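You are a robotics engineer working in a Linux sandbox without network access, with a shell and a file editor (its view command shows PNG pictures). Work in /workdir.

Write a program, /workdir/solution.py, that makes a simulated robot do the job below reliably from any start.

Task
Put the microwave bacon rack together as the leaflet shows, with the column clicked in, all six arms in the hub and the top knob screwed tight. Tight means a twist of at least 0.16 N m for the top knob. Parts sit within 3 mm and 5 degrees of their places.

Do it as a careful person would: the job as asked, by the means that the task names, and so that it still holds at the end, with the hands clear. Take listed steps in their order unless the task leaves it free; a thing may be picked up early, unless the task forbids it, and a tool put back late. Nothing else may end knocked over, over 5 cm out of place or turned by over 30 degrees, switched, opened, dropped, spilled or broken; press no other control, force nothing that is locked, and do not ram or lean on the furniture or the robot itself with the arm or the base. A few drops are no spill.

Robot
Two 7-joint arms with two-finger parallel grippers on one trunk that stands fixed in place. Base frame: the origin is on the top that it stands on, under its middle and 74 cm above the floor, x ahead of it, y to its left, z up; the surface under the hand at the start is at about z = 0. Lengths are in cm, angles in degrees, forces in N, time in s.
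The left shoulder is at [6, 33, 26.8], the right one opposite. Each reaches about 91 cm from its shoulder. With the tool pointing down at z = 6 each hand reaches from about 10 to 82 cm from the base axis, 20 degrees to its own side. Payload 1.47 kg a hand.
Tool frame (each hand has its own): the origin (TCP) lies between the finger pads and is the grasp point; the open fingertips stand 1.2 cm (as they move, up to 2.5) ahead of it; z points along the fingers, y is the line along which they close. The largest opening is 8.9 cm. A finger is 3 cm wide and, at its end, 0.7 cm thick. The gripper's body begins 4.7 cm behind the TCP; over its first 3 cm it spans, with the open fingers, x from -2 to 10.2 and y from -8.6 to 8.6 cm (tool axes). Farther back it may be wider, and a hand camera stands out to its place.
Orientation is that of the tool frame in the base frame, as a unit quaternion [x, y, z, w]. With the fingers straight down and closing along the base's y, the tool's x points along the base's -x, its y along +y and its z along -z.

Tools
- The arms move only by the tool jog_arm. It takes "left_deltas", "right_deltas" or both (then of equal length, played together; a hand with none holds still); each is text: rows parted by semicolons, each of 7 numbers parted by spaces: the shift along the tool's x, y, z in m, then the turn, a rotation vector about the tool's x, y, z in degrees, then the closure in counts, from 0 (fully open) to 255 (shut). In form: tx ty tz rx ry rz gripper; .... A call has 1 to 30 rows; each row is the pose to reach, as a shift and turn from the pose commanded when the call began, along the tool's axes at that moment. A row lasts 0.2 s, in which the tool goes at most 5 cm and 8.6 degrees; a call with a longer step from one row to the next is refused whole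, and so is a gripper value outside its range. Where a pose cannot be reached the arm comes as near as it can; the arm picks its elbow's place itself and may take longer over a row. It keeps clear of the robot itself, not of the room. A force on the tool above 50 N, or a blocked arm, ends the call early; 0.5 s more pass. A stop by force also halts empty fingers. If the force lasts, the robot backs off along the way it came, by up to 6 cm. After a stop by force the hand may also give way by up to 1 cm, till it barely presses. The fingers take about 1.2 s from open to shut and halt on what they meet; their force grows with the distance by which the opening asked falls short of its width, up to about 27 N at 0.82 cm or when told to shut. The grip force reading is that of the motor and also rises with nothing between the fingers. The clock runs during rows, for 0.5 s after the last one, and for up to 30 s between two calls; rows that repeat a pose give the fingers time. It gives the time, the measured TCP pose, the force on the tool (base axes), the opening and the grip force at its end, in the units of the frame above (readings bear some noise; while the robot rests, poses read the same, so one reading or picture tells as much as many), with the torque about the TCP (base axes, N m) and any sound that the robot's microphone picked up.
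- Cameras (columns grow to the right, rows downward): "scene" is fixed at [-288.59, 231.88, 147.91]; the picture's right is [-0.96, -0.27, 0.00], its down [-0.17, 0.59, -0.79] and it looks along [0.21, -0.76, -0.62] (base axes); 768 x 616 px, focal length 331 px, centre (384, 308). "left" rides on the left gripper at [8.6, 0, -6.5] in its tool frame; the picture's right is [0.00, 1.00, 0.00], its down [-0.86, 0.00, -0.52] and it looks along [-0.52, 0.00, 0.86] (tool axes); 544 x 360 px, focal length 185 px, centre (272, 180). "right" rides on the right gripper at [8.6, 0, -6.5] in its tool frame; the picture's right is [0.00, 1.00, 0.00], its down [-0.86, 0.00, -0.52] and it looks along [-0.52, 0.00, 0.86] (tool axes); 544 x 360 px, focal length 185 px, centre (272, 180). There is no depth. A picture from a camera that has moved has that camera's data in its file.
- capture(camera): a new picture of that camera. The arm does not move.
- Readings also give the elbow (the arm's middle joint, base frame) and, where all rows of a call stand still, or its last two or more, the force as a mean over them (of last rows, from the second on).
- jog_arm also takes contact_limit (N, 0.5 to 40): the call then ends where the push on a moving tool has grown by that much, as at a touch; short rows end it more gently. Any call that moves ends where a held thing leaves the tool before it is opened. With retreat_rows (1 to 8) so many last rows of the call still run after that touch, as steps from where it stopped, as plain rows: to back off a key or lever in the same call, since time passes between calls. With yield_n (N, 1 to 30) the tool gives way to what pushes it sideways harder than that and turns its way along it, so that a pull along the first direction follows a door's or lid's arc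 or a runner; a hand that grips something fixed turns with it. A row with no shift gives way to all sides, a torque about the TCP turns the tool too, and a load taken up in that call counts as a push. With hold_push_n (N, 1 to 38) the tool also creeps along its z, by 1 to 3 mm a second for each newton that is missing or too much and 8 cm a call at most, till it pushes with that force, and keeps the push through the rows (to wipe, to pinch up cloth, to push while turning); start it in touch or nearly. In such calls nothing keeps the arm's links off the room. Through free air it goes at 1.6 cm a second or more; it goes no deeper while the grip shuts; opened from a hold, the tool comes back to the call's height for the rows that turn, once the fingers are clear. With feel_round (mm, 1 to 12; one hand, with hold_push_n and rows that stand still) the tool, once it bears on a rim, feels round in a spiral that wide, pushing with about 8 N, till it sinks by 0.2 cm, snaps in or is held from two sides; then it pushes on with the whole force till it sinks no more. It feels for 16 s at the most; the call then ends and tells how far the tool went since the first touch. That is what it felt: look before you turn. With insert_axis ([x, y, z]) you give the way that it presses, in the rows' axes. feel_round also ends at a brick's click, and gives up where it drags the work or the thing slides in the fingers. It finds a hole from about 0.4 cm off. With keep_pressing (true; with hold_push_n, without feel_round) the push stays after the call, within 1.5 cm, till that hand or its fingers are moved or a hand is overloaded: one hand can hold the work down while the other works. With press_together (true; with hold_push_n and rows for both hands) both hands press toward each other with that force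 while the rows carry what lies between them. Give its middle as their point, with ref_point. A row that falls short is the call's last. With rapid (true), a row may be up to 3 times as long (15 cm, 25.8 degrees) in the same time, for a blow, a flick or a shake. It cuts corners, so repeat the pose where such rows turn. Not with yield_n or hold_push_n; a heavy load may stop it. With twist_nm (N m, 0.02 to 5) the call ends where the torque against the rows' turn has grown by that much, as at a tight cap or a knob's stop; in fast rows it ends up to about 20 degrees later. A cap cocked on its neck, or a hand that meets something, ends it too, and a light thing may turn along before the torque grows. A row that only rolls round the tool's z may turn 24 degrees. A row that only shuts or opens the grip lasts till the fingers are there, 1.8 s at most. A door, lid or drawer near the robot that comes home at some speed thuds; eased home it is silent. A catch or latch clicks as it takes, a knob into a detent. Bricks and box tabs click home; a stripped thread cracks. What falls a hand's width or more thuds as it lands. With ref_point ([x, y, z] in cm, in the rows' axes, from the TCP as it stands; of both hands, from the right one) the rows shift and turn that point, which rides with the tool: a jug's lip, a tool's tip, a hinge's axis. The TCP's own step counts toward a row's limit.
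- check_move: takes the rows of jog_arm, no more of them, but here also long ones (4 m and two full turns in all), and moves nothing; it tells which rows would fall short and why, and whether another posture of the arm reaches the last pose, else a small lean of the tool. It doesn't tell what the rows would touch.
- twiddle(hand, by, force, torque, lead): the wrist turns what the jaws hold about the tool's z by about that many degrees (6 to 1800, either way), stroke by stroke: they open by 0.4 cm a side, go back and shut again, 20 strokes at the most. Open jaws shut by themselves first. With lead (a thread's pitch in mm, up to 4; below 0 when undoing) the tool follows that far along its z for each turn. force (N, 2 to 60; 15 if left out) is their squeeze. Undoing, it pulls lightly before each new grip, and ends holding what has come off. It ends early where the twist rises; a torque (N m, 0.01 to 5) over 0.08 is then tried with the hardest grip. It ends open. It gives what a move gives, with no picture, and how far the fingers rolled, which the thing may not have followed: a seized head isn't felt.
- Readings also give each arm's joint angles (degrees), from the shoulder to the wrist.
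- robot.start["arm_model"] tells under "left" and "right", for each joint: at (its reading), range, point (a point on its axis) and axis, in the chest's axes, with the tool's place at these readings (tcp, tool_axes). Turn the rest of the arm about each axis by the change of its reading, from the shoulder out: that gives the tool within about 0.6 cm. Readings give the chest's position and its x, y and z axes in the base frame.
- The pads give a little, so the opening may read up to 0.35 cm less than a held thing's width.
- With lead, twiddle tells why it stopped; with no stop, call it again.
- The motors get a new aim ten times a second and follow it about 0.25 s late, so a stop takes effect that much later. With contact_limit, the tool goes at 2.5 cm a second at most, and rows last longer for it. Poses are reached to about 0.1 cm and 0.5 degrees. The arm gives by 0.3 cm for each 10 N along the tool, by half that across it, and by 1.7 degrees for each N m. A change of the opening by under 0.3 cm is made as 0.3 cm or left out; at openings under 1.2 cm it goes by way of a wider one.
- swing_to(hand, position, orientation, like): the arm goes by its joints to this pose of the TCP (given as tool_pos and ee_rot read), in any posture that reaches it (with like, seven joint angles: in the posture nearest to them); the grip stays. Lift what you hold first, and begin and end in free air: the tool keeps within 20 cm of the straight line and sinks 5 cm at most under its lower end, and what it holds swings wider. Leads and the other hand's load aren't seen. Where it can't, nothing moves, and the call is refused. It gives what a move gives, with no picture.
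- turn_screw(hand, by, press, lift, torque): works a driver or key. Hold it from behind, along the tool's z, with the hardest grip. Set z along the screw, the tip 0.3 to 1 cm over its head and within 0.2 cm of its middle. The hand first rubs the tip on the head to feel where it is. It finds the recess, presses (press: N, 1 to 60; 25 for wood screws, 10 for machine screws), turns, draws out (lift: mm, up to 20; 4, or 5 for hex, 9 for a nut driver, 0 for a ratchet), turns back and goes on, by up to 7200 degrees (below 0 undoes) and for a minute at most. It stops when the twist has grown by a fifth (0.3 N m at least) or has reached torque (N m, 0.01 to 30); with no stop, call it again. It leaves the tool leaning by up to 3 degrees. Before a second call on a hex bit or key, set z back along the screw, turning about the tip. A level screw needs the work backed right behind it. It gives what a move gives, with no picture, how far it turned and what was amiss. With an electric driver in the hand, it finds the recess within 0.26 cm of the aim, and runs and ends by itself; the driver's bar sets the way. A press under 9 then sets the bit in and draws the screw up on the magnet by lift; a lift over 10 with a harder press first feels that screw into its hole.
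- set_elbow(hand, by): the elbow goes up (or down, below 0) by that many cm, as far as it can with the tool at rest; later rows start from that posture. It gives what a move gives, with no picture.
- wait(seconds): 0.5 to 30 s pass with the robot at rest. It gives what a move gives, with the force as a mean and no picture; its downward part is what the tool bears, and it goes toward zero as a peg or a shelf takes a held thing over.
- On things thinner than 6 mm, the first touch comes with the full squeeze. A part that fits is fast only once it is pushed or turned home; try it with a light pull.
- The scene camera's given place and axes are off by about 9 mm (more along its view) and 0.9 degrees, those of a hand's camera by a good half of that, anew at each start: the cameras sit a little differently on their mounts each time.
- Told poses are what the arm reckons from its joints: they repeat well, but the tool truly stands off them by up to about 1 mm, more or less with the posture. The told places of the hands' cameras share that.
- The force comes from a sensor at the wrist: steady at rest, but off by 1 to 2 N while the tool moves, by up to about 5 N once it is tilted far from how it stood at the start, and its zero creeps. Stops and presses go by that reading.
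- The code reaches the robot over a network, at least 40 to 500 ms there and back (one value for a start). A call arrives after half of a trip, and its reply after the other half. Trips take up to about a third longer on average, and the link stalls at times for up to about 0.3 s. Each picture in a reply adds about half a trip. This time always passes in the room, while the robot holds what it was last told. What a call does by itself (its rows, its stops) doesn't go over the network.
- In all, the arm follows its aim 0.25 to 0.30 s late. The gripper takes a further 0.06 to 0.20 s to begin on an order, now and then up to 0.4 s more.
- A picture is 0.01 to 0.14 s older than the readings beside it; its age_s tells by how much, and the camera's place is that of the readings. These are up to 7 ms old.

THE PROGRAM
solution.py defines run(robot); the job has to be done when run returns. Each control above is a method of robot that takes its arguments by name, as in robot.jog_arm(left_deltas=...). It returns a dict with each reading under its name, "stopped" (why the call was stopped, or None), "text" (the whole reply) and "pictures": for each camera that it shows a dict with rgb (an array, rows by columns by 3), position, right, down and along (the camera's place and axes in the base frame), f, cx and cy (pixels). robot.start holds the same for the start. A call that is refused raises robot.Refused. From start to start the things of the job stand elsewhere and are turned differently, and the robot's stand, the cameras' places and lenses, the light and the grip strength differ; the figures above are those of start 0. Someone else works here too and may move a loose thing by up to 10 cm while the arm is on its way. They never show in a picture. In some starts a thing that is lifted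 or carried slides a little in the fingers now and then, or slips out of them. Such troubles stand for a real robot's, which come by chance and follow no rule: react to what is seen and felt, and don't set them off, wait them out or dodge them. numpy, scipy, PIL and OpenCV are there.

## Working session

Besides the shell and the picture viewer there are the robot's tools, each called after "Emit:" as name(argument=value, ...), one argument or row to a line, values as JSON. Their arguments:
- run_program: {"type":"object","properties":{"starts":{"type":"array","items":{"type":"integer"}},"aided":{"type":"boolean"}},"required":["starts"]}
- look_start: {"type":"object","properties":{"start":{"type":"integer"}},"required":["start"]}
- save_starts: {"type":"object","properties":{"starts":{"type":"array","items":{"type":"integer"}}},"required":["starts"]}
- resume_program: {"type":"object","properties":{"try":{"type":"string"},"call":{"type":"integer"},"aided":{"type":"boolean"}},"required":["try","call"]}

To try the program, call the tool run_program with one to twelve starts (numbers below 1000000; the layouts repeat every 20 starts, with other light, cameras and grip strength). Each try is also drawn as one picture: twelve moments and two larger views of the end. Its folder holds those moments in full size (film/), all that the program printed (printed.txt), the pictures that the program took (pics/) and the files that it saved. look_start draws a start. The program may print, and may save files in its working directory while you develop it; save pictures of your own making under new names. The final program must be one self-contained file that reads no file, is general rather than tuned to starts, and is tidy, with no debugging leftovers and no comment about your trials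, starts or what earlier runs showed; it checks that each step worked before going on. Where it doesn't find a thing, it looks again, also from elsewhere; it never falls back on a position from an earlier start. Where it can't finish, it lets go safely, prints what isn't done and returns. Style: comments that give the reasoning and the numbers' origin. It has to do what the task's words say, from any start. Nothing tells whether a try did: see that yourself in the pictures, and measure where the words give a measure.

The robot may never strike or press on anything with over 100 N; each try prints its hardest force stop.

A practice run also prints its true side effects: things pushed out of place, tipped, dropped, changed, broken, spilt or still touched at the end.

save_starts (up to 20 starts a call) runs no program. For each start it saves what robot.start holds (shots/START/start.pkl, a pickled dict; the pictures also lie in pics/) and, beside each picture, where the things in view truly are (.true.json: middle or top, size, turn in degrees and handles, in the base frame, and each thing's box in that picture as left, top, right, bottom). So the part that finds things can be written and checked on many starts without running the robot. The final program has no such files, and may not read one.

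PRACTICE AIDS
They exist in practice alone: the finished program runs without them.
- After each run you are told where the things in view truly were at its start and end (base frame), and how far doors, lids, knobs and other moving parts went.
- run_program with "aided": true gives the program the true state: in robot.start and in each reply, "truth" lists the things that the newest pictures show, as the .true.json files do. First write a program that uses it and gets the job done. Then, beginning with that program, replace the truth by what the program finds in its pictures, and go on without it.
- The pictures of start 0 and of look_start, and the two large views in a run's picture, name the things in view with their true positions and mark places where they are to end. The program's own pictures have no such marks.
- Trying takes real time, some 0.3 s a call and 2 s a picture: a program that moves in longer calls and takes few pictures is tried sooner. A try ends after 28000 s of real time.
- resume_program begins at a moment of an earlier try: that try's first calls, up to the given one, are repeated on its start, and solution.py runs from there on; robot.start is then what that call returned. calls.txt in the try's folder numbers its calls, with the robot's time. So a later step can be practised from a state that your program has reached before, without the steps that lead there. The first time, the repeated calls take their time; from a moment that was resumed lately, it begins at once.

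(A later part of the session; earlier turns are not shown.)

View /workdir/dev/m0.png

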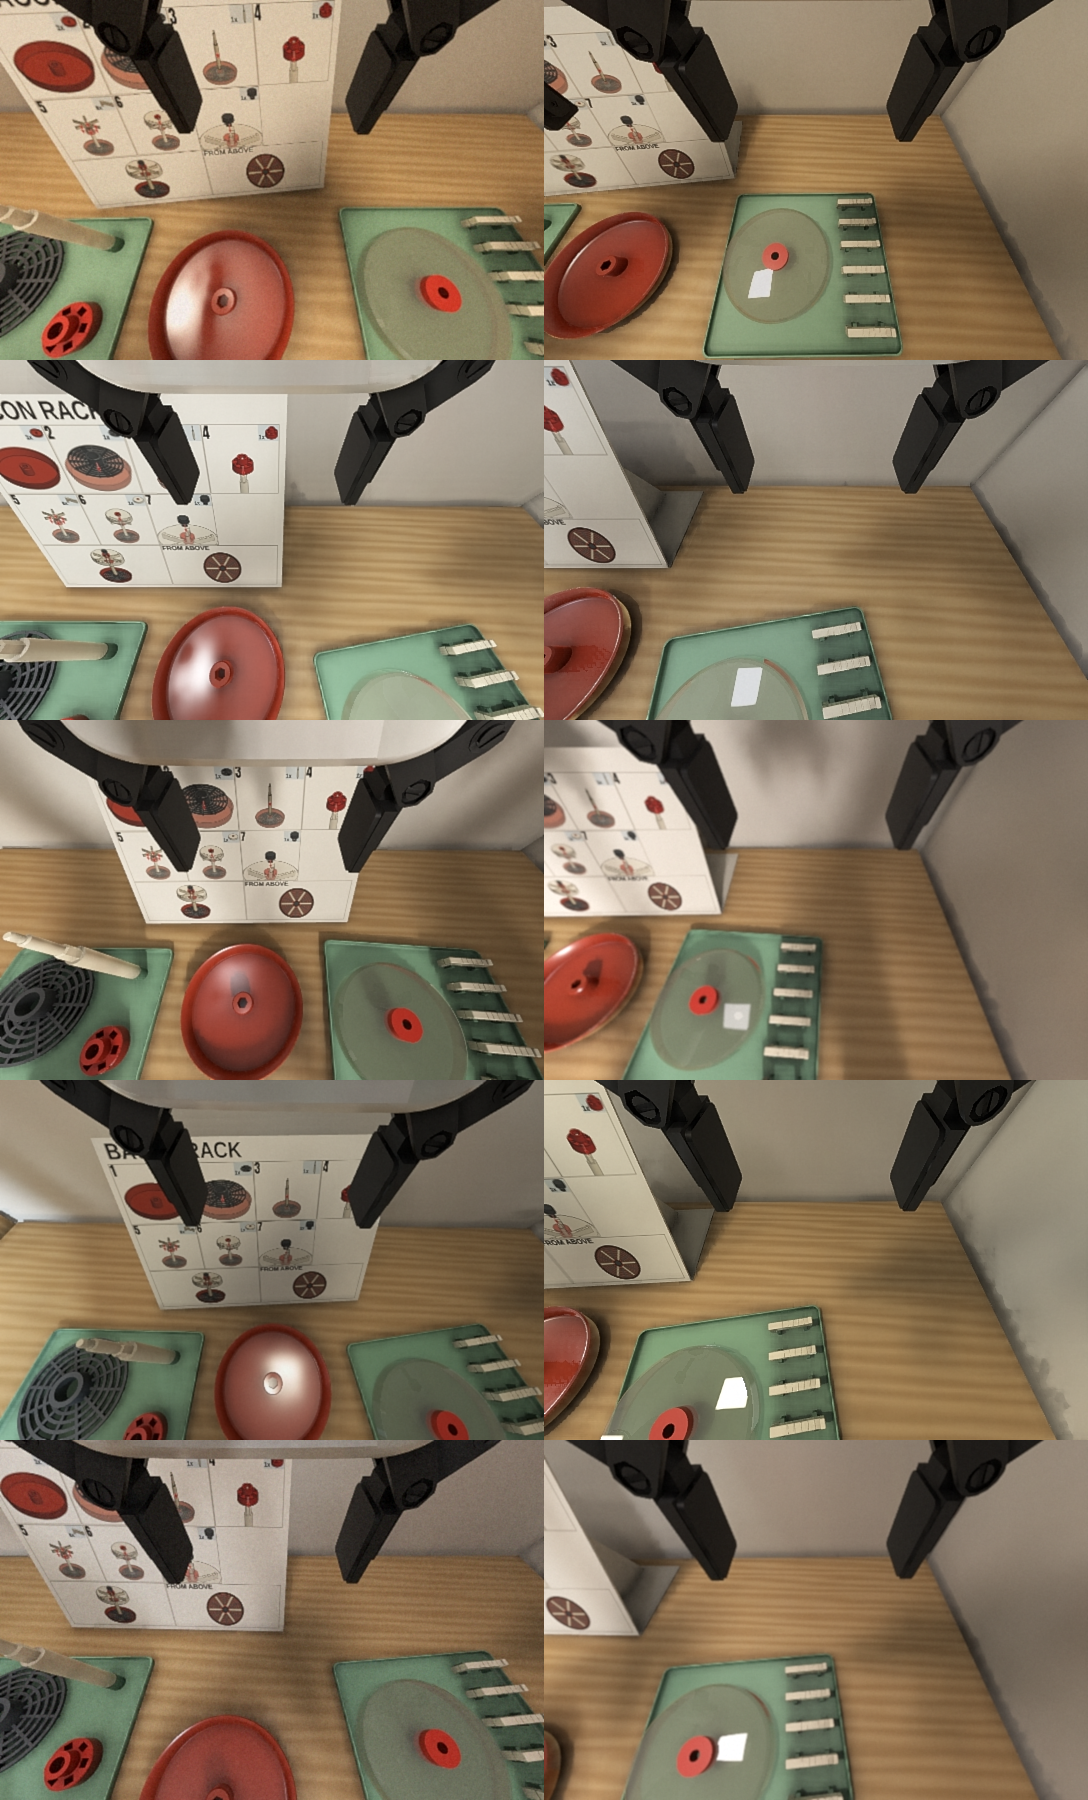

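View /workdir/dev/m3.png

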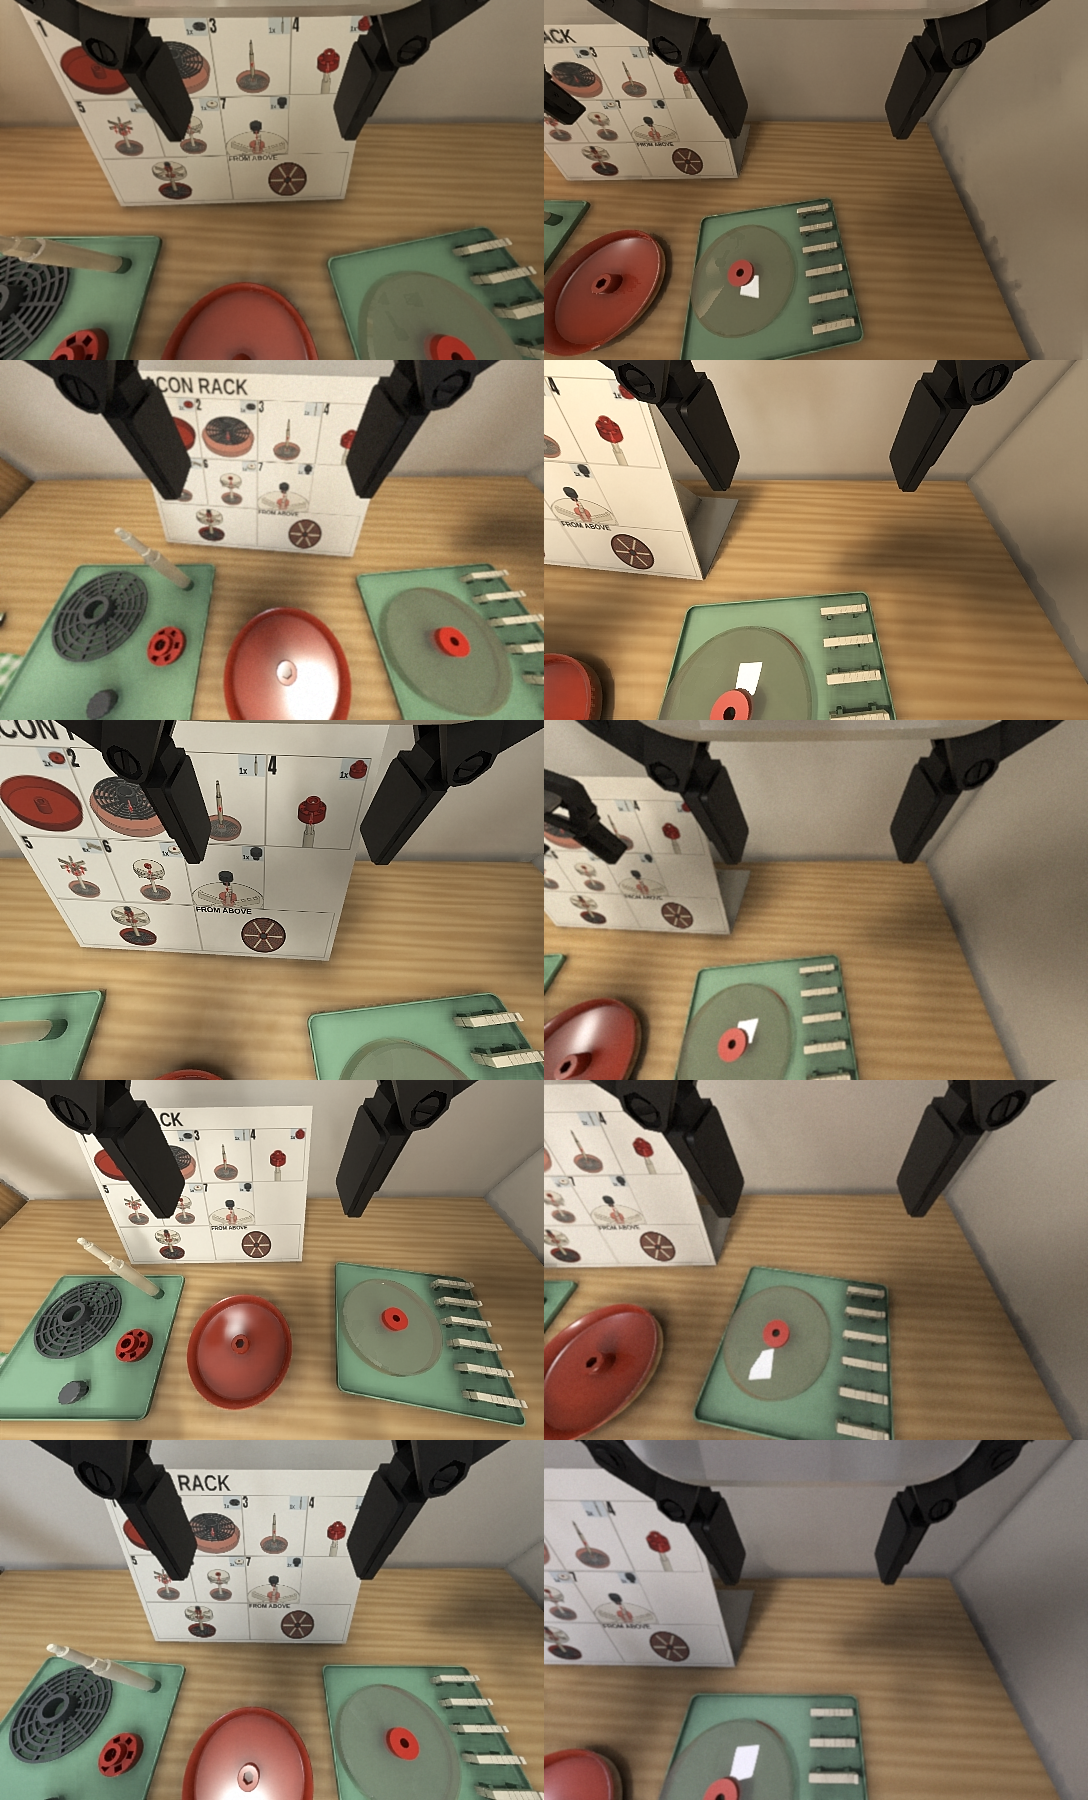

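```bash
cd /workdir; cat > dev/base.py <<'E'
import math, pickle, time
import numpy as np
import cv2
from scipy.spatial.transform import Rotation as Rot

def Rz(a): return Rot.from_euler('z',a,degrees=True).as_matrix()
def Ry(a): return Rot.from_euler('y',a,degrees=True).as_matrix()
def Rx(a): return Rot.from_euler('x',a,degrees=True).as_matrix()
DOWN=np.diag([-1.,1.,-1.])
def down(yaw=0,pitch=0,roll=0):
    # pitch>0: fingers point forward
    return Rz(yaw)@Ry(-pitch)@Rx(roll)@DOWN
class Hand:
    def __init__(s,robot,side):
        s.robot=robot; s.side=side; s.grip=0; s.take(robot.start)
    def take(s,r):
        s.r=r
        s.p=np.array(r[s.side+'_tool_pos'],float); s.R=Rot.from_quat(r[s.side+'_ee_rot']).as_matrix()
        s.f=np.array(r[s.side+'_contact_force']); s.t=np.array(r[s.side+'_ft_torque']); s.w=r[s.side+'_width']
    def rows(s,way,step=4.5,turn=8):
        out=[];p0=s.p;R0=s.R
        for p,R in way:
            p=np.array(p,float)
            rv=Rot.from_matrix(R0.T@R).as_rotvec()
            n=max(1,math.ceil(np.linalg.norm(p-p0)/step),math.ceil(np.degrees(np.linalg.norm(rv))/turn))
            for i in range(1,n+1):
                out.append((p0+(p-p0)*i/n,R0@Rot.from_rotvec(rv*i/n).as_matrix()))
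            p0,R0=p,R
        return out
    def text(s,rows):
        return '; '.join(' '.join('%.5f'%v for v in [*(s.R.T@(p-s.p))/100,*Rot.from_matrix(s.R.T@R).as_rotvec(degrees=True)])+' %d'%s.grip for p,R in rows)
    def go(s,*way,step=4.5,turn=8,hold=1,**kw):
        rows=s.rows(way,step,turn); rows+=rows[-1:]*hold
        while rows:
            r=s.robot.jog_arm(**{s.side+'_deltas':s.text(rows[:30])},**kw); rows=rows[30:]
            s.take(r)
            if r['stopped']: print('STOP',r['stopped']); break
        return r
    def to(s,p,R=None,**kw): return s.go((p,s.R if R is None else R),**kw)
def campose(robot,side):
    st=robot.start; c=st['pictures'][side]
    p=np.array(st[side+'_tool_pos']);R=Rot.from_quat(st[side+'_ee_rot']).as_matrix()
    return R.T@(np.array(c['position'])-p), R.T@np.array([c['right'],c['down'],c['along']]).T
LOG=[]
def keep(name,h,r=None):
    r=r or h.r
    if h.side not in r.get('pictures',{}): r=h.robot.capture(camera=h.side)
    c=dict(r['pictures'][h.side]); c.update(name=name,p=h.p.copy(),R=h.R.copy(),side=h.side,truth=r.get('truth'))
    c['rgb']=np.array(c['rgb'])
    pickle.dump(c,open(name+'.pkl','wb'))
    cv2.imwrite('v_'+name+'.png',c['rgb'][:,:,::-1])
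    return c
E
cat > dev/e1.py <<'E'
def run(robot):
    L=Hand(robot,'left');R=Hand(robot,'right')
    ct,cR=campose(robot,'left'); print(ct,cR)
    T={t['name']:t for t in robot.start['truth']} if isinstance(robot.start['truth'],list) else robot.start['truth']
    print(robot.start['truth'])
    t=time.time()
    r=L.to([43,29,33],down(0,30)); print(r['text'],r.keys(),r['pictures'].keys(),time.time()-t)
    keep('leaf0',L)
    for i,(y,z) in enumerate([(43,24),(33,24),(24,24),(14,24),(14,15),(24,15),(33,15)]):
        if i==0: continue
        L.to([46+(z-24)*0.35+(29-y)*0.12+3.5,y,z-1],down(7,35)); keep('leaf%d'%(i+1),L); print(L.p,L.r['stopped'])
    L.to([44,25,30],down(0,20))
E
cat dev/base.py dev/e1.py > solution.py
```

```text
(no output)
```

Emit:
run_program(
  starts=[0],
  aided=true,
)

```text
start 0: the program ran to its end; ended at 15 s after 15 calls; force stops 0; side effects: none; picture: runs/002_start0/film.png
truly, at the start (base frame, cm): drip dish middle [32.9, 23.5, 1.5], turned 82.0 degrees; round grate middle [34.9, 57.1, 1.6], turned -88.0 degrees; rack hub middle [29.8, 42.9, 2.2], turned -88.0 degrees; rack arm middle [44.2, -19.0, 2.1], turned -89.0 degrees; rack arm middle [40.2, -19.0, 2.1], turned -89.0 degrees; rack arm middle [36.2, -19.1, 2.1], turned -89.0 degrees; rack arm middle [32.2, -19.1, 2.1], turned -89.0 degrees; rack arm middle [28.2, -19.2, 2.1], turned -89.0 degrees; rack arm middle [24.2, -19.2, 2.1], turned -89.0 degrees; splatter shield middle [34.1, -4.8, 2.5], turned -89.0 degrees; rack column middle [40.3, 42.5, 10.4], turned -88.0 degrees; bacon rack leaflet middle [58.5, 29.1, 13.3], turned -83.0 degrees; second bacon rack tray middle [34.1, -9.4, 1.0], turned -89.0 degrees; first bacon rack tray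 middle [31.5, 51.8, 1.3], turned -88.0 degrees
truly, at the end (base frame, cm): drip dish middle [32.9, 23.5, 1.5], turned 82.0 degrees; round grate middle [34.9, 57.1, 1.6], turned -88.0 degrees; rack hub middle [29.8, 42.9, 2.2], turned -88.0 degrees; rack arm middle [44.2, -19.0, 2.1], turned -89.0 degrees; rack arm middle [40.2, -19.0, 2.1], turned -89.0 degrees; rack arm middle [36.2, -19.1, 2.1], turned -89.0 degrees; rack arm middle [32.2, -19.1, 2.1], turned -89.0 degrees; rack arm middle [28.2, -19.2, 2.1], turned -89.0 degrees; rack arm middle [24.2, -19.2, 2.1], turned -89.0 degrees; splatter shield middle [34.1, -4.8, 2.5], turned -89.0 degrees; rack column middle [40.3, 42.5, 10.4], turned -88.0 degrees; bacon rack leaflet middle [58.5, 29.1, 13.3], turned -83.0 degrees; second bacon rack tray middle [34.1, -9.4, 1.0], turned -89.0 degrees; first bacon rack tray middle [31.5, 51.8, 1.3], turned -88.0 degrees
 0, 'foot_top_z': [0.4, 3.8]}, {'name': 'rack arm', 'centre': [32.2, -19.1, 2.1], 'size': [6.6, 1.0, 3.4], 'yaw': -89.0, 'tilt': 0, 'foot_top_z': [0.4, 3.8]}, {'name': 'rack arm', 'centre': [28.2, -19.2, 2.1], 'size': [6.6, 1.0, 3.4], 'yaw': -89.0, 'tilt': 0, 'foot_top_z': [0.4, 3.8]}, {'name': 'rack arm', 'centre': [24.2, -19.2, 2.1], 'size': [6.6, 1.0, 3.4], 'yaw': -89.0, 'tilt': 0, 'foot_top_z': [0.4, 3.8]}, {'name': 'splatter shield', 'centre': [34.1, -4.8, 2.5], 'size': [18.4, 18.4, 4.2], 'yaw': -89.0, 'tilt': 0, 'foot_top_z': [0.4, 4.6]}, {'name': 'rack column', 'centre': [40.3, 42.5, 10.4], 'size': [2.2, 2.2, 19.9], 'yaw': -88.0, 'tilt': 0, 'foot_top_z': [0.4, 20.3]}, {'name': 'bacon rack leaflet', 'centre': [58.5, 29.1, 13.3], 'size': [42.0, 19.3, 26.5], 'yaw': -83.0, 'tilt': 0, 'foot_top_z': [0.0, 26.5]}, {'name': 'second bacon rack tray', 'centre':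 [34.1, -9.4, 1.0], 'size': [29.0, 26.0, 2.0], 'yaw': -89.0, 'tilt': 0, 'foot_top_z': [0.0, 2.0]}, {'name': 'first bacon rack tray', 'centre': [31.5, 51.8, 1.3], 'size': [29.0, 26.0, 2.5], 'yaw': -88.0, 'tilt': 0, 'foot_top_z': [0.0, 2.6]}]
clock: 1.7
left_tool_pos: [42.99, 29.0, 33.01]
left_ee_rot: [0.001, 0.966, 0.0, 0.259]
left_contact_force: [0.3, -0.3, 0.1]
left_ft_torque: [0.02, 0.04, 0.03]
left_width: 8.88
left_gripper_force: 0.0
left_joint angles: [51.8, -53.4, -31.0, 145.3, -43.6, 60.3, -139.5]
left_elbow: [-4.8, 51.0, 47.91]
right_tool_pos: [37.49, -11.17, 30.35]
right_ee_rot: [-0.002, 1.0, 0.0, 0.0]
right_contact_force: [-0.2, -0.3, -0.2]
right_ft_torque: [0.04, -0.03, 0.0]
right_width: 8.88
right_gripper_force: 0.0
right_joint angles: [46.7, -19.0, -10.3, 123.4, -3.4, 75.4, -142.3]
right_elbow: [3.51, -36.99, 56.21]
left joints allow a turn about the tool's z of: [50.0, -360.0]
chest position: [0.02, -0.0, 26.79]
chest axes: [[1.0, 0.0001, 0.0], [-0.0001, 1.0, 0.0], [0.0, 0.0, 1.0]] dict_keys(['stopped', 'text', 'clock', 'left_tool_pos', 'left_ee_rot', 'left_contact_force', 'left_ft_torque', 'left_width', 'left_gripper_force', 'left_joint angles', 'left_elbow', 'right_tool_pos', 'right_ee_rot', 'right_contact_force', 'right_ft_torque', 'right_width', 'right_gripper_force', 'right_joint angles', 'right_elbow', "left joints allow a turn about the tool's z of", 'chest position', 'chest axes', 'truth', 'pictures']) dict_keys([]) 0.5899922847747803
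[48.99 32.95 23.02] None
[50.15 24.03 22.96] None
[51.34 13.95 22.96] None
[48.08 14.06 14.02] None
[46.95 24.04 13.96] None
[45.91 32.99 14.  ] None
```

```bash
cd /workdir; ls runs/002_start0 runs/002_start0/*/; cat runs/002_start0/calls.txt | head -20; cat > dev/mont.py <<'E'
import sys,glob
from PIL import Image, ImageDraw
# mont.py out cols scale files...
out=sys.argv[1];cols=int(sys.argv[2]);sc=float(sys.argv[3]);fs=sys.argv[4:]
ims=[]
for f in fs:
    im=Image.open(f).convert('RGB')
    if im.size==(544,360): im=im.rotate(180)
    im=im.resize((int(im.width*sc),int(im.height*sc)),Image.LANCZOS)
    ImageDraw.Draw(im).text((3,3),f.split('/')[-1],fill=(255,255,0))
    ims.append(im)
w=max(i.width for i in ims);h=max(i.height for i in ims)
W=Image.new('RGB',(w*cols,h*((len(ims)+cols-1)//cols)))
for k,i in enumerate(ims): W.paste(i,(w*(k%cols),h*(k//cols)))
W.save(out)
E
python3 dev/mont.py dev/o.png 2 1.6 $(find runs/002_start0 -name 'v_leaf*.png'|sort)
```

```text
runs/002_start0:
calls.txt
film
film.png
leaf0.pkl
leaf2.pkl
leaf3.pkl
leaf4.pkl
leaf5.pkl
leaf6.pkl
leaf7.pkl
pics
printed.txt
solution.py
v_leaf0.png
v_leaf2.png
v_leaf3.png
v_leaf4.png
v_leaf5.png
v_leaf6.png
v_leaf7.png

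runs/002_start0/film/:
00_0s.png
01_0s.png
02_6s.png
03_6s.png
04_6s.png
05_6s.png
06_11s.png
07_11s.png
08_11s.png
09_11s.png
10_15s.png
11_15s.png

runs/002_start0/pics/:
000_left.json
000_left.png
000_right.json
000_right.png
000_scene.json
000_scene.png
002_left.json
002_left.png
004_left.json
004_left.png
007_left.json
007_left.png
009_left.json
009_left.png
011_left.json
011_left.png
014_left.json
014_left.png
016_left.json
016_left.png
1 1.7 s jog_arm
2 1.9 s capture
3 3.6 s jog_arm
4 3.8 s capture
5 5.5 s jog_arm
6 5.8 s capture
7 7.5 s jog_arm
8 7.7 s capture
9 9.4 s jog_arm
10 9.6 s capture
11 11.3 s jog_arm
12 11.5 s capture
13 13.2 s jog_arm
14 13.5 s capture
15 15.3 s jog_arm
```

View /workdir/dev/o.png

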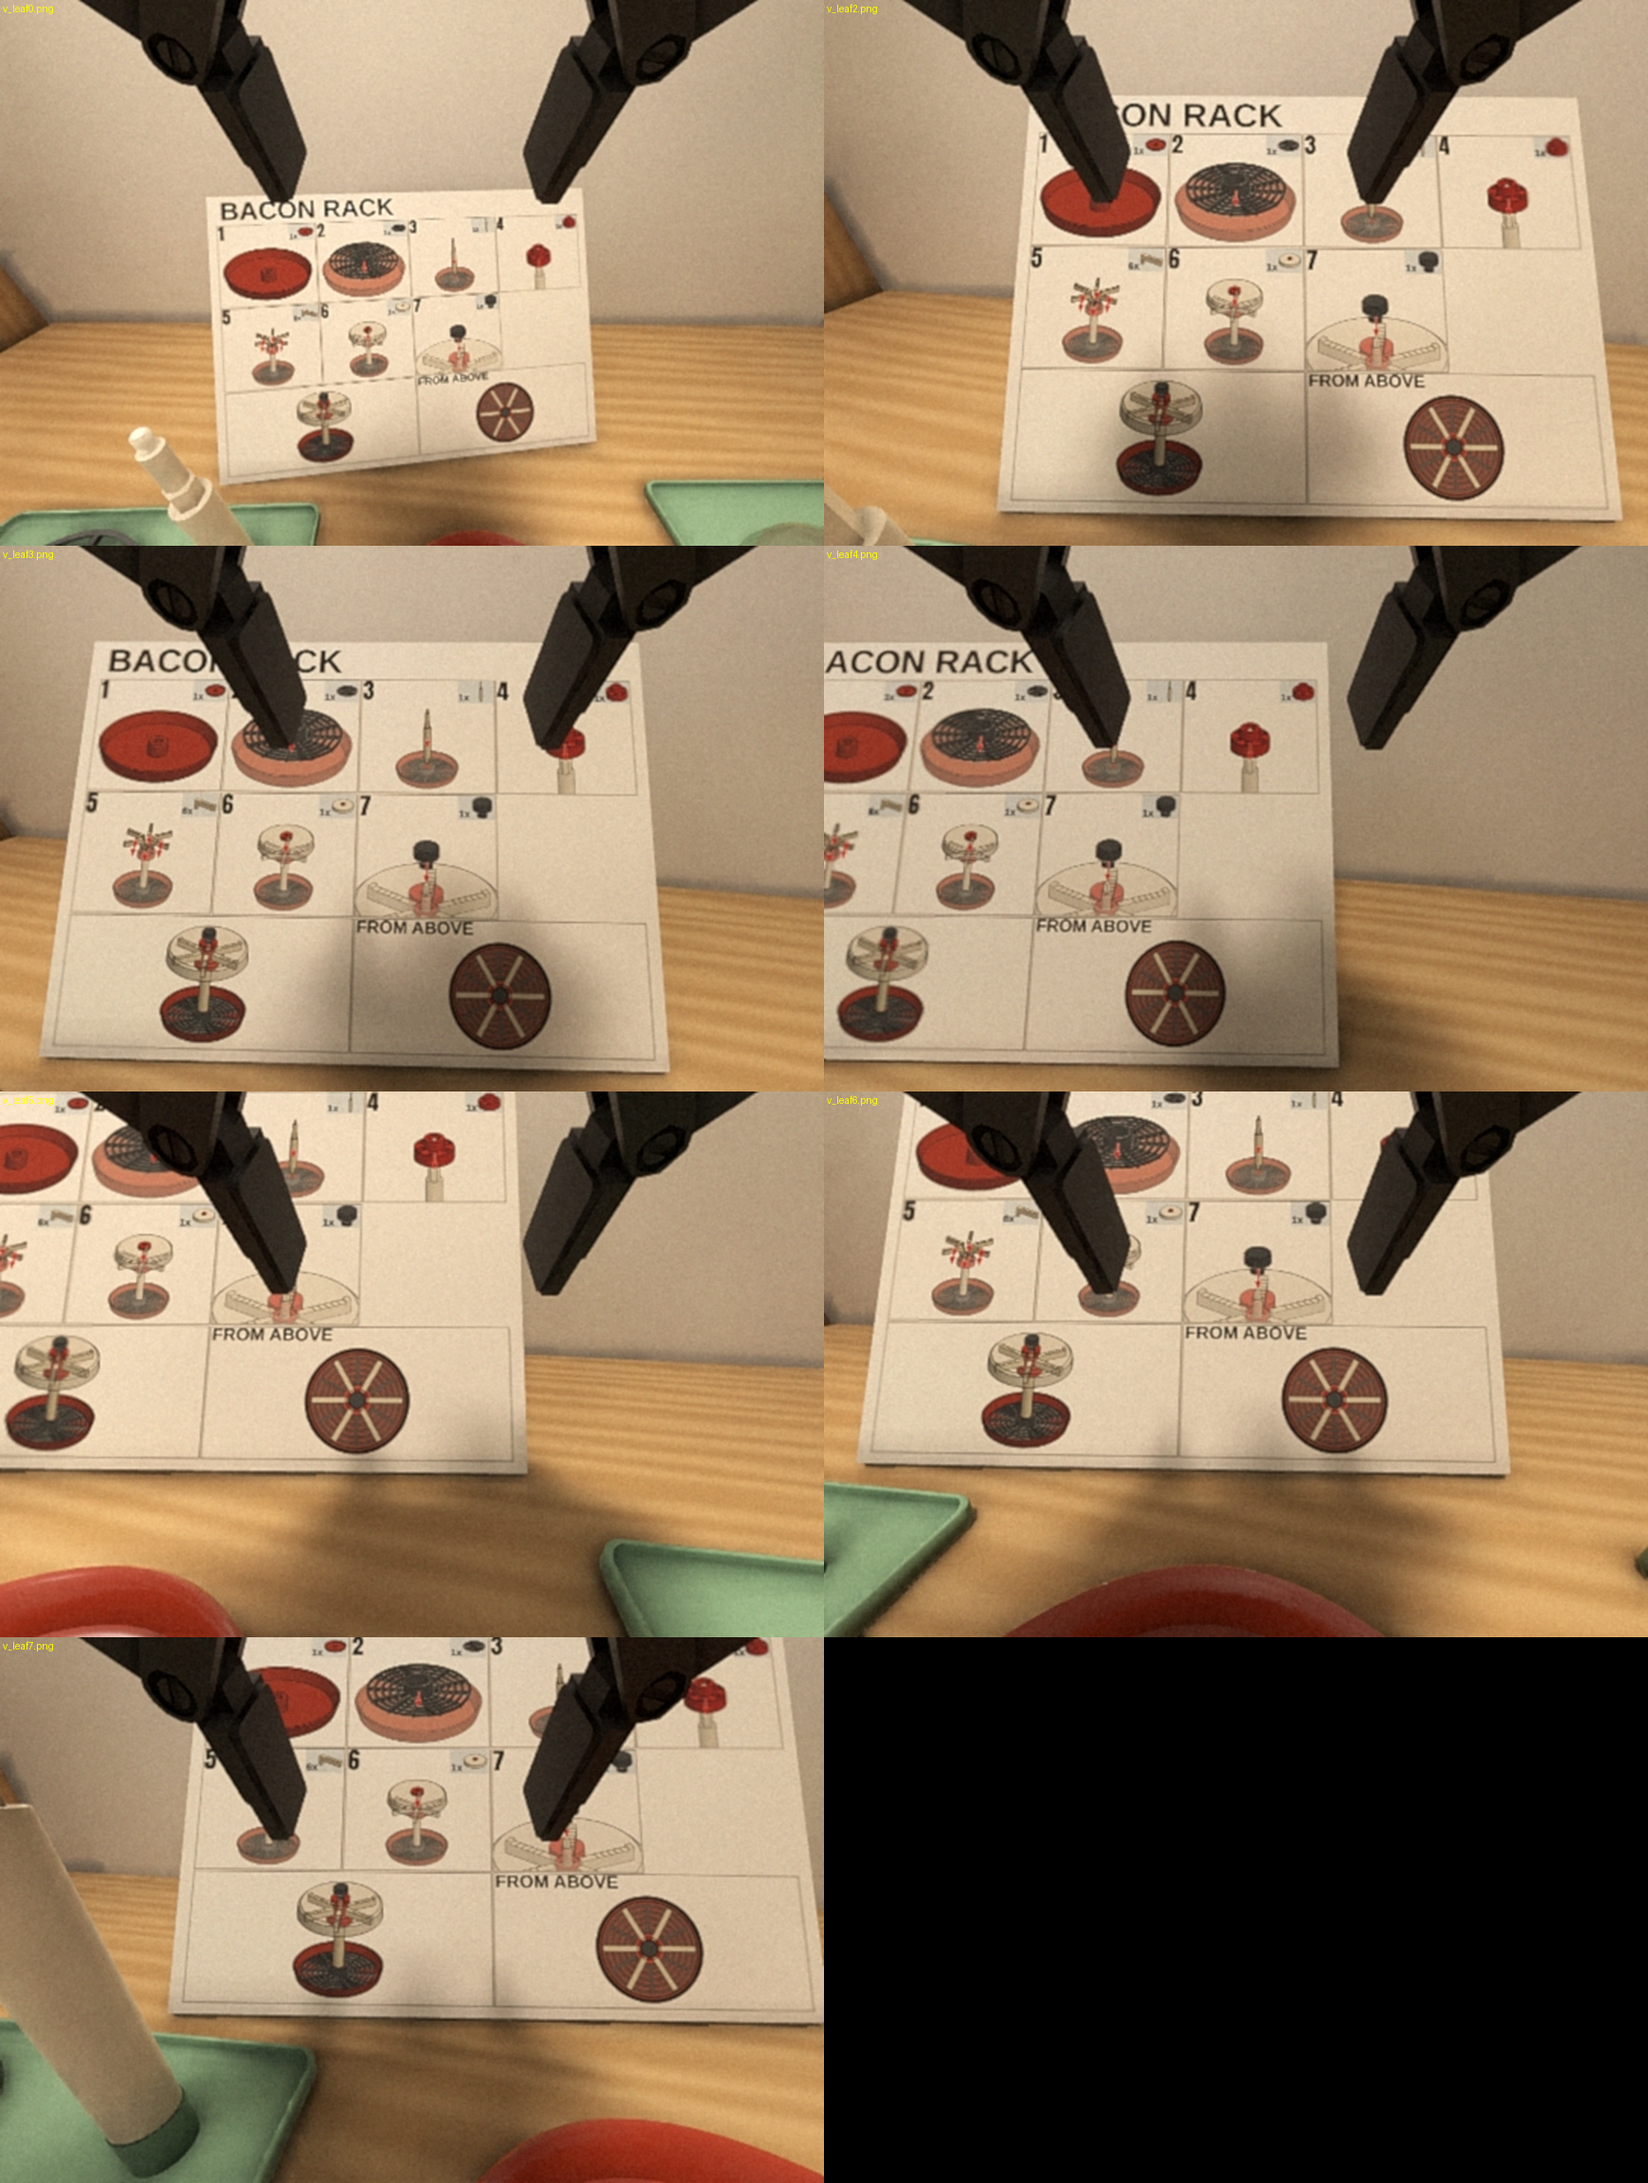

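```bash
cd /workdir; python3 -c "
from PIL import Image
print(Image.open('runs/002_start0/film.png').size, Image.open('runs/002_start0/film/06_11s.png').size)"
cat > dev/e2.py <<'E'
def look(h,name,target,dist,yaw,elev,via=None):
    # camera at dist from target, seeing it from elevation elev, 8 deg under the picture's middle
    ct,cR=campose(h.robot,h.side)
    a=np.degrees(np.arctan2(-cR[0,2],cR[2,2]))
    R=down(yaw,(90-elev)-a+12)
    d=Rz(yaw)@np.array([np.cos(np.radians(elev)),0,-np.sin(np.radians(elev))])
    p=np.array(target)-d*dist-R@ct
    if via: h.go(([*h.p[:2],via],h.R),([*p[:2],via],R),(p,R))
    else: h.to(p,R)
    print(name,p.round(1),h.p,h.r['stopped'],h.r[h.side+'_joint angles'])
    keep(name,h)
def run(robot):
    L=Hand(robot,'left');R=Hand(robot,'right')
    R.to([30,-25,25],down())
    look(L,'d0',[33.2,19.9,2.5],20,0,88)
    look(L,'d1',[33.2,19.9,2.5],11,0,88)
    look(L,'d2',[33.2,19.9,2.5],11,0,55)
    look(L,'d3',[33.2,19.9,2.5],15,0,35)
    look(L,'h0',[25.5,39.7,3],12,0,88,via=12)
    look(L,'h1',[25.5,39.7,3],12,0,55)
    look(L,'h2',[25.5,39.7,3],14,0,35)
    look(L,'k0',[18.3,46.5,3],12,0,88,via=12)
    look(L,'k1',[18.3,46.5,3],14,0,35)
    L.to([22,50,14],down())
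    look(L,'g0',[31.1,53.7,2],14,0,75)
    look(L,'g1',[31.1,53.7,2],18,0,35)
    L.to([25,45,28],down())
    look(L,'c0',[36,39,18],13,0,88,via=28)
    look(L,'c1',[36,39,18],13,0,55)
    look(L,'c2',[36,39,16],14,0,20)
    look(L,'c3',[36,39,10],18,0,20)
    L.to([25,45,28],down())
    look(R,'a0',[28.8,-19.8,3],12,9,88)
    look(R,'a1',[28.8,-19.8,3],12,9,55)
    look(R,'a2',[16.9,-21.6,2],11,9,35,via=12)
    look(R,'a3',[28.8,-19.8,3],12,-60,55,via=14)
    look(R,'s0',[24.5,-6,4],13,0,88,via=14)
    look(R,'s1',[24.5,-6,4],17,0,30)
    R.to([30,-25,25],down())
E
cat dev/base.py dev/e2.py > solution.py
```

```text
(1280, 1000) (640, 400)
```

Emit:
run_program(
  starts=[1],
)

```text
start 1: the program ran to its end; ended at 45 s after 47 calls; force stops 1, the hardest at 69 N; side effects: pressed on wallx- with the arm or base; picture: runs/003_start1/film.png
truly, at the start (base frame, cm): drip dish middle [33.2, 19.9, 1.5], turned -81.0 degrees; round grate middle [31.1, 53.7, 1.7], turned -90.0 degrees; rack hub middle [25.5, 39.7, 2.2], turned -90.0 degrees; rack arm middle [36.7, -18.5, 2.1], turned -81.0 degrees; rack arm middle [32.8, -19.2, 2.1], turned -81.0 degrees; rack arm middle [28.8, -19.8, 2.1], turned -81.0 degrees; splatter shield middle [24.5, -6.0, 2.5], turned -81.0 degrees; rack column middle [36.0, 39.0, 10.4], turned -90.0 degrees; bacon rack leaflet middle [56.4, 31.5, 13.3], turned -90.0 degrees; second bacon rack tray middle [25.3, -10.6, 1.0], turned -81.0 degrees
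truly, at the end (base frame, cm): drip dish middle [33.2, 19.9, 1.5], turned -81.0 degrees; round grate middle [28.3, 55.6, 1.7], turned -89.0 degrees; rack hub middle [22.8, 41.5, 2.2], turned -89.0 degrees; rack arm middle [36.7, -18.5, 2.1], turned -81.0 degrees; rack arm middle [32.8, -19.2, 2.1], turned -81.0 degrees; rack arm middle [28.8, -19.8, 2.1], turned -81.0 degrees; rack arm middle [24.9, -20.4, 2.1], turned -81.0 degrees; rack arm middle [20.9, -21.1, 2.1], turned -81.0 degrees; rack arm middle [17.0, -21.7, 2.1], turned -81.0 degrees; splatter shield middle [24.5, -6.0, 2.5], turned -81.0 degrees; rack column middle [34.6, 41.7, 10.4], turned -99.0 degrees; second bacon rack tray middle [25.3, -10.6, 1.0], turned -81.0 degrees; first bacon rack tray middle [24.7, 50.4, 1.3], turned -89.0 degrees; bacon rack leaflet middle [56.4, 31.5, 13.3], turned -90.0 degrees; cruet tray middle [26.5, 2.5, -20.8], turned -90.0 degrees; green napkin middle [22.1, 75.8, 1.7], its own corners [[30.2, 81.9, 0.1], [24.6, 71.8, 0.1], [22.4, 61.5, 0.0], [10.9, 83.9, 0.1]], 39% lying open
0.7, 87.1, -156.4]
k0 [24.3 46.4  6.3] [24.05 46.25  5.44] None [48.2, -79.0, -80.9, 157.0, -68.9, 98.9, -154.8]
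k1 [17.6 46.4 10.9] [21.13 46.38  7.98] None [7.9, -115.8, -77.9, 176.7, -79.6, 109.4, -175.8]
g0 [35.7 53.6  8.5] [35.67 53.58  8.41] None [59.4, -85.8, -79.4, 139.7, -77.6, 97.3, -159.9]
g1 [27.1 53.6 12.2] [30.42 53.55 10.92] None [25.0, -115.8, -78.7, 162.1, -89.8, 97.2, -175.7]
c0 [42.  38.9 22.3] [42.   39.08 22.28] None [87.0, -49.9, -73.4, 119.0, -39.5, 97.9, -150.3]
c1 [38.6 38.9 24.9] [38.6  38.91 24.98] None [57.8, -73.1, -48.3, 148.5, -54.9, 81.5, -144.8]
c2 [33.3 38.9 23.5] [33.97 39.02 23.77] None [21.2, -115.9, -55.3, 181.2, -71.6, 71.0, -159.1]
c3 [29.5 38.9 18.9] [33.98 39.07 23.77] None [21.4, -115.7, -55.2, 181.0, -71.5, 71.0, -159.0]
a0 [ 34.7 -19.    6.3] [ 34.73 -18.96   6.29] None [97.9, 5.2, -74.1, 144.1, 11.6, 51.7, -174.0]
STOP stopped in row 5 (right hand): the arm was blocked (forearm on something outside); the commanded pose is now the measured one
a1 [ 32.  -19.4   9. ] [ 33.26 -19.16   7.9 ] stopped in row 5 (right hand): the arm was blocked (forearm on something outside); the commanded pose is now the measured one [75.5, -24.7, -53.5, 160.4, -33.2, 38.7, -138.0]
STOP stopped in row 2 (right hand): the arm was blocked (forearm on something outside); the commanded pose is now the measured one
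a2 [ 18.7 -21.4   8.2] [ 33.08 -19.28   7.96] stopped in row 2 (right hand): the arm was blocked (forearm on something outside); the commanded pose is now the measured one [70.4, -22.8, -47.3, 160.7, -29.6, 38.2, -140.9]
STOP stopped in row 3 (right hand): the arm was blocked (forearm on something outside); the commanded pose is now the measured one
a3 [ 30.3 -22.6   9. ] [ 33.15 -19.31   9.55] stopped in row 3 (right hand): the arm was blocked (forearm on something outside); the commanded pose is now the measured one [64.6, -24.5, -40.4, 160.2, -26.6, 41.3, -142.8]
STOP stopped in row 2 (right hand): the arm was blocked (forearm on something outside); the commanded pose is now the measured one
s0 [30.4 -6.1  8.3] [ 33.07 -19.36  11.11] stopped in row 2 (right hand): the arm was blocked (forearm on something outside); the commanded pose is now the measured one [59.5, -26.2, -33.7, 159.4, -23.7, 44.6, -144.7]
s1 [20.5 -6.1 13.3] [20.47 -6.07 13.29] None [57.7, -28.6, 28.2, 165.5, -42.2, 43.5, -64.5]
STOP stopped in row 3 (right hand): the arm was blocked (forearm on something outside); the commanded pose is now the measured one
```

View /workdir/runs/002_start0/film.png

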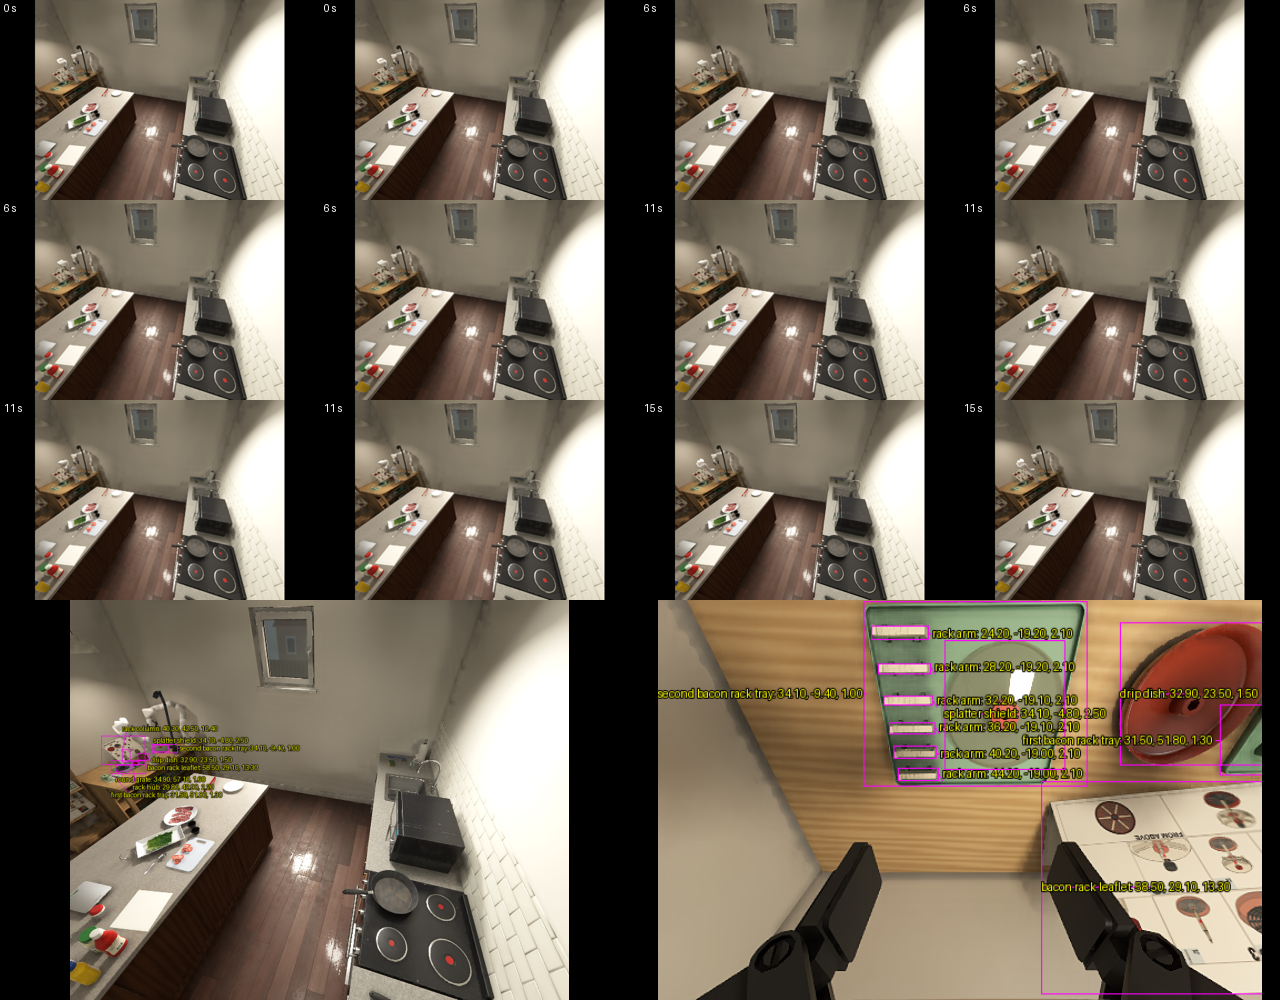

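```bash
cd /workdir; head -14 runs/003_start1/printed.txt; cd runs/003_start1; python3 ../../dev/mont.py ../../dev/o.png 3 1 v_d?.png v_h?.png v_k?.png v_g?.png v_c[012].png v_a0.png v_a1.png v_s0.png v_s1.png
```

```text
STOP stopped in row 3 (right hand): the arm was blocked (forearm on something outside); the commanded pose is now the measured one
d0 [38.9 19.8 13.8] [38.89 19.76 13.83] None [47.8, -2.5, -28.9, 133.4, 4.7, 65.2, -163.5]
d1 [39.2 19.8  4.8] [39.24 19.82  4.81] None [46.0, 10.6, -27.0, 136.9, 13.1, 50.8, -171.2]
d2 [37.  19.8  7.7] [36.97 19.77  7.82] None [35.9, -15.4, -16.2, 166.0, -35.7, 16.2, -126.9]
d3 [31.7 19.8 11. ] [31.67 19.89 10.91] None [32.4, -41.1, -5.9, 181.0, -71.5, 20.6, -88.9]
STOP stopped in row 11 (left hand): the force on the tool passed its limit at 69 N (the readings are from after the stop); the commanded pose is now the measured one
h0 [31.5 39.6  6.3] [32.97 39.74 11.75] stopped in row 11 (left hand): the force on the tool passed its limit at 69 N (the readings are from after the stop); the commanded pose is now the measured one [65.0, -61.1, -70.5, 149.1, -53.1, 84.9, -146.1]
h1 [28.7 39.6  9.1] [28.91 39.73  9.95] None [22.9, -87.2, -67.0, 179.2, -73.7, 73.3, -156.9]
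h2 [24.8 39.6 10.9] [28.47 39.56  9.84] None [23.5, -102.7, -73.2, 180.8, -80.7, 87.1, -156.4]
k0 [24.3 46.4  6.3] [24.05 46.25  5.44] None [48.2, -79.0, -80.9, 157.0, -68.9, 98.9, -154.8]
k1 [17.6 46.4 10.9] [21.13 46.38  7.98] None [7.9, -115.8, -77.9, 176.7, -79.6, 109.4, -175.8]
g0 [35.7 53.6  8.5] [35.67 53.58  8.41] None [59.4, -85.8, -79.4, 139.7, -77.6, 97.3, -159.9]
g1 [27.1 53.6 12.2] [30.42 53.55 10.92] None [25.0, -115.8, -78.7, 162.1, -89.8, 97.2, -175.7]
c0 [42.  38.9 22.3] [42.   39.08 22.28] None [87.0, -49.9, -73.4, 119.0, -39.5, 97.9, -150.3]
```

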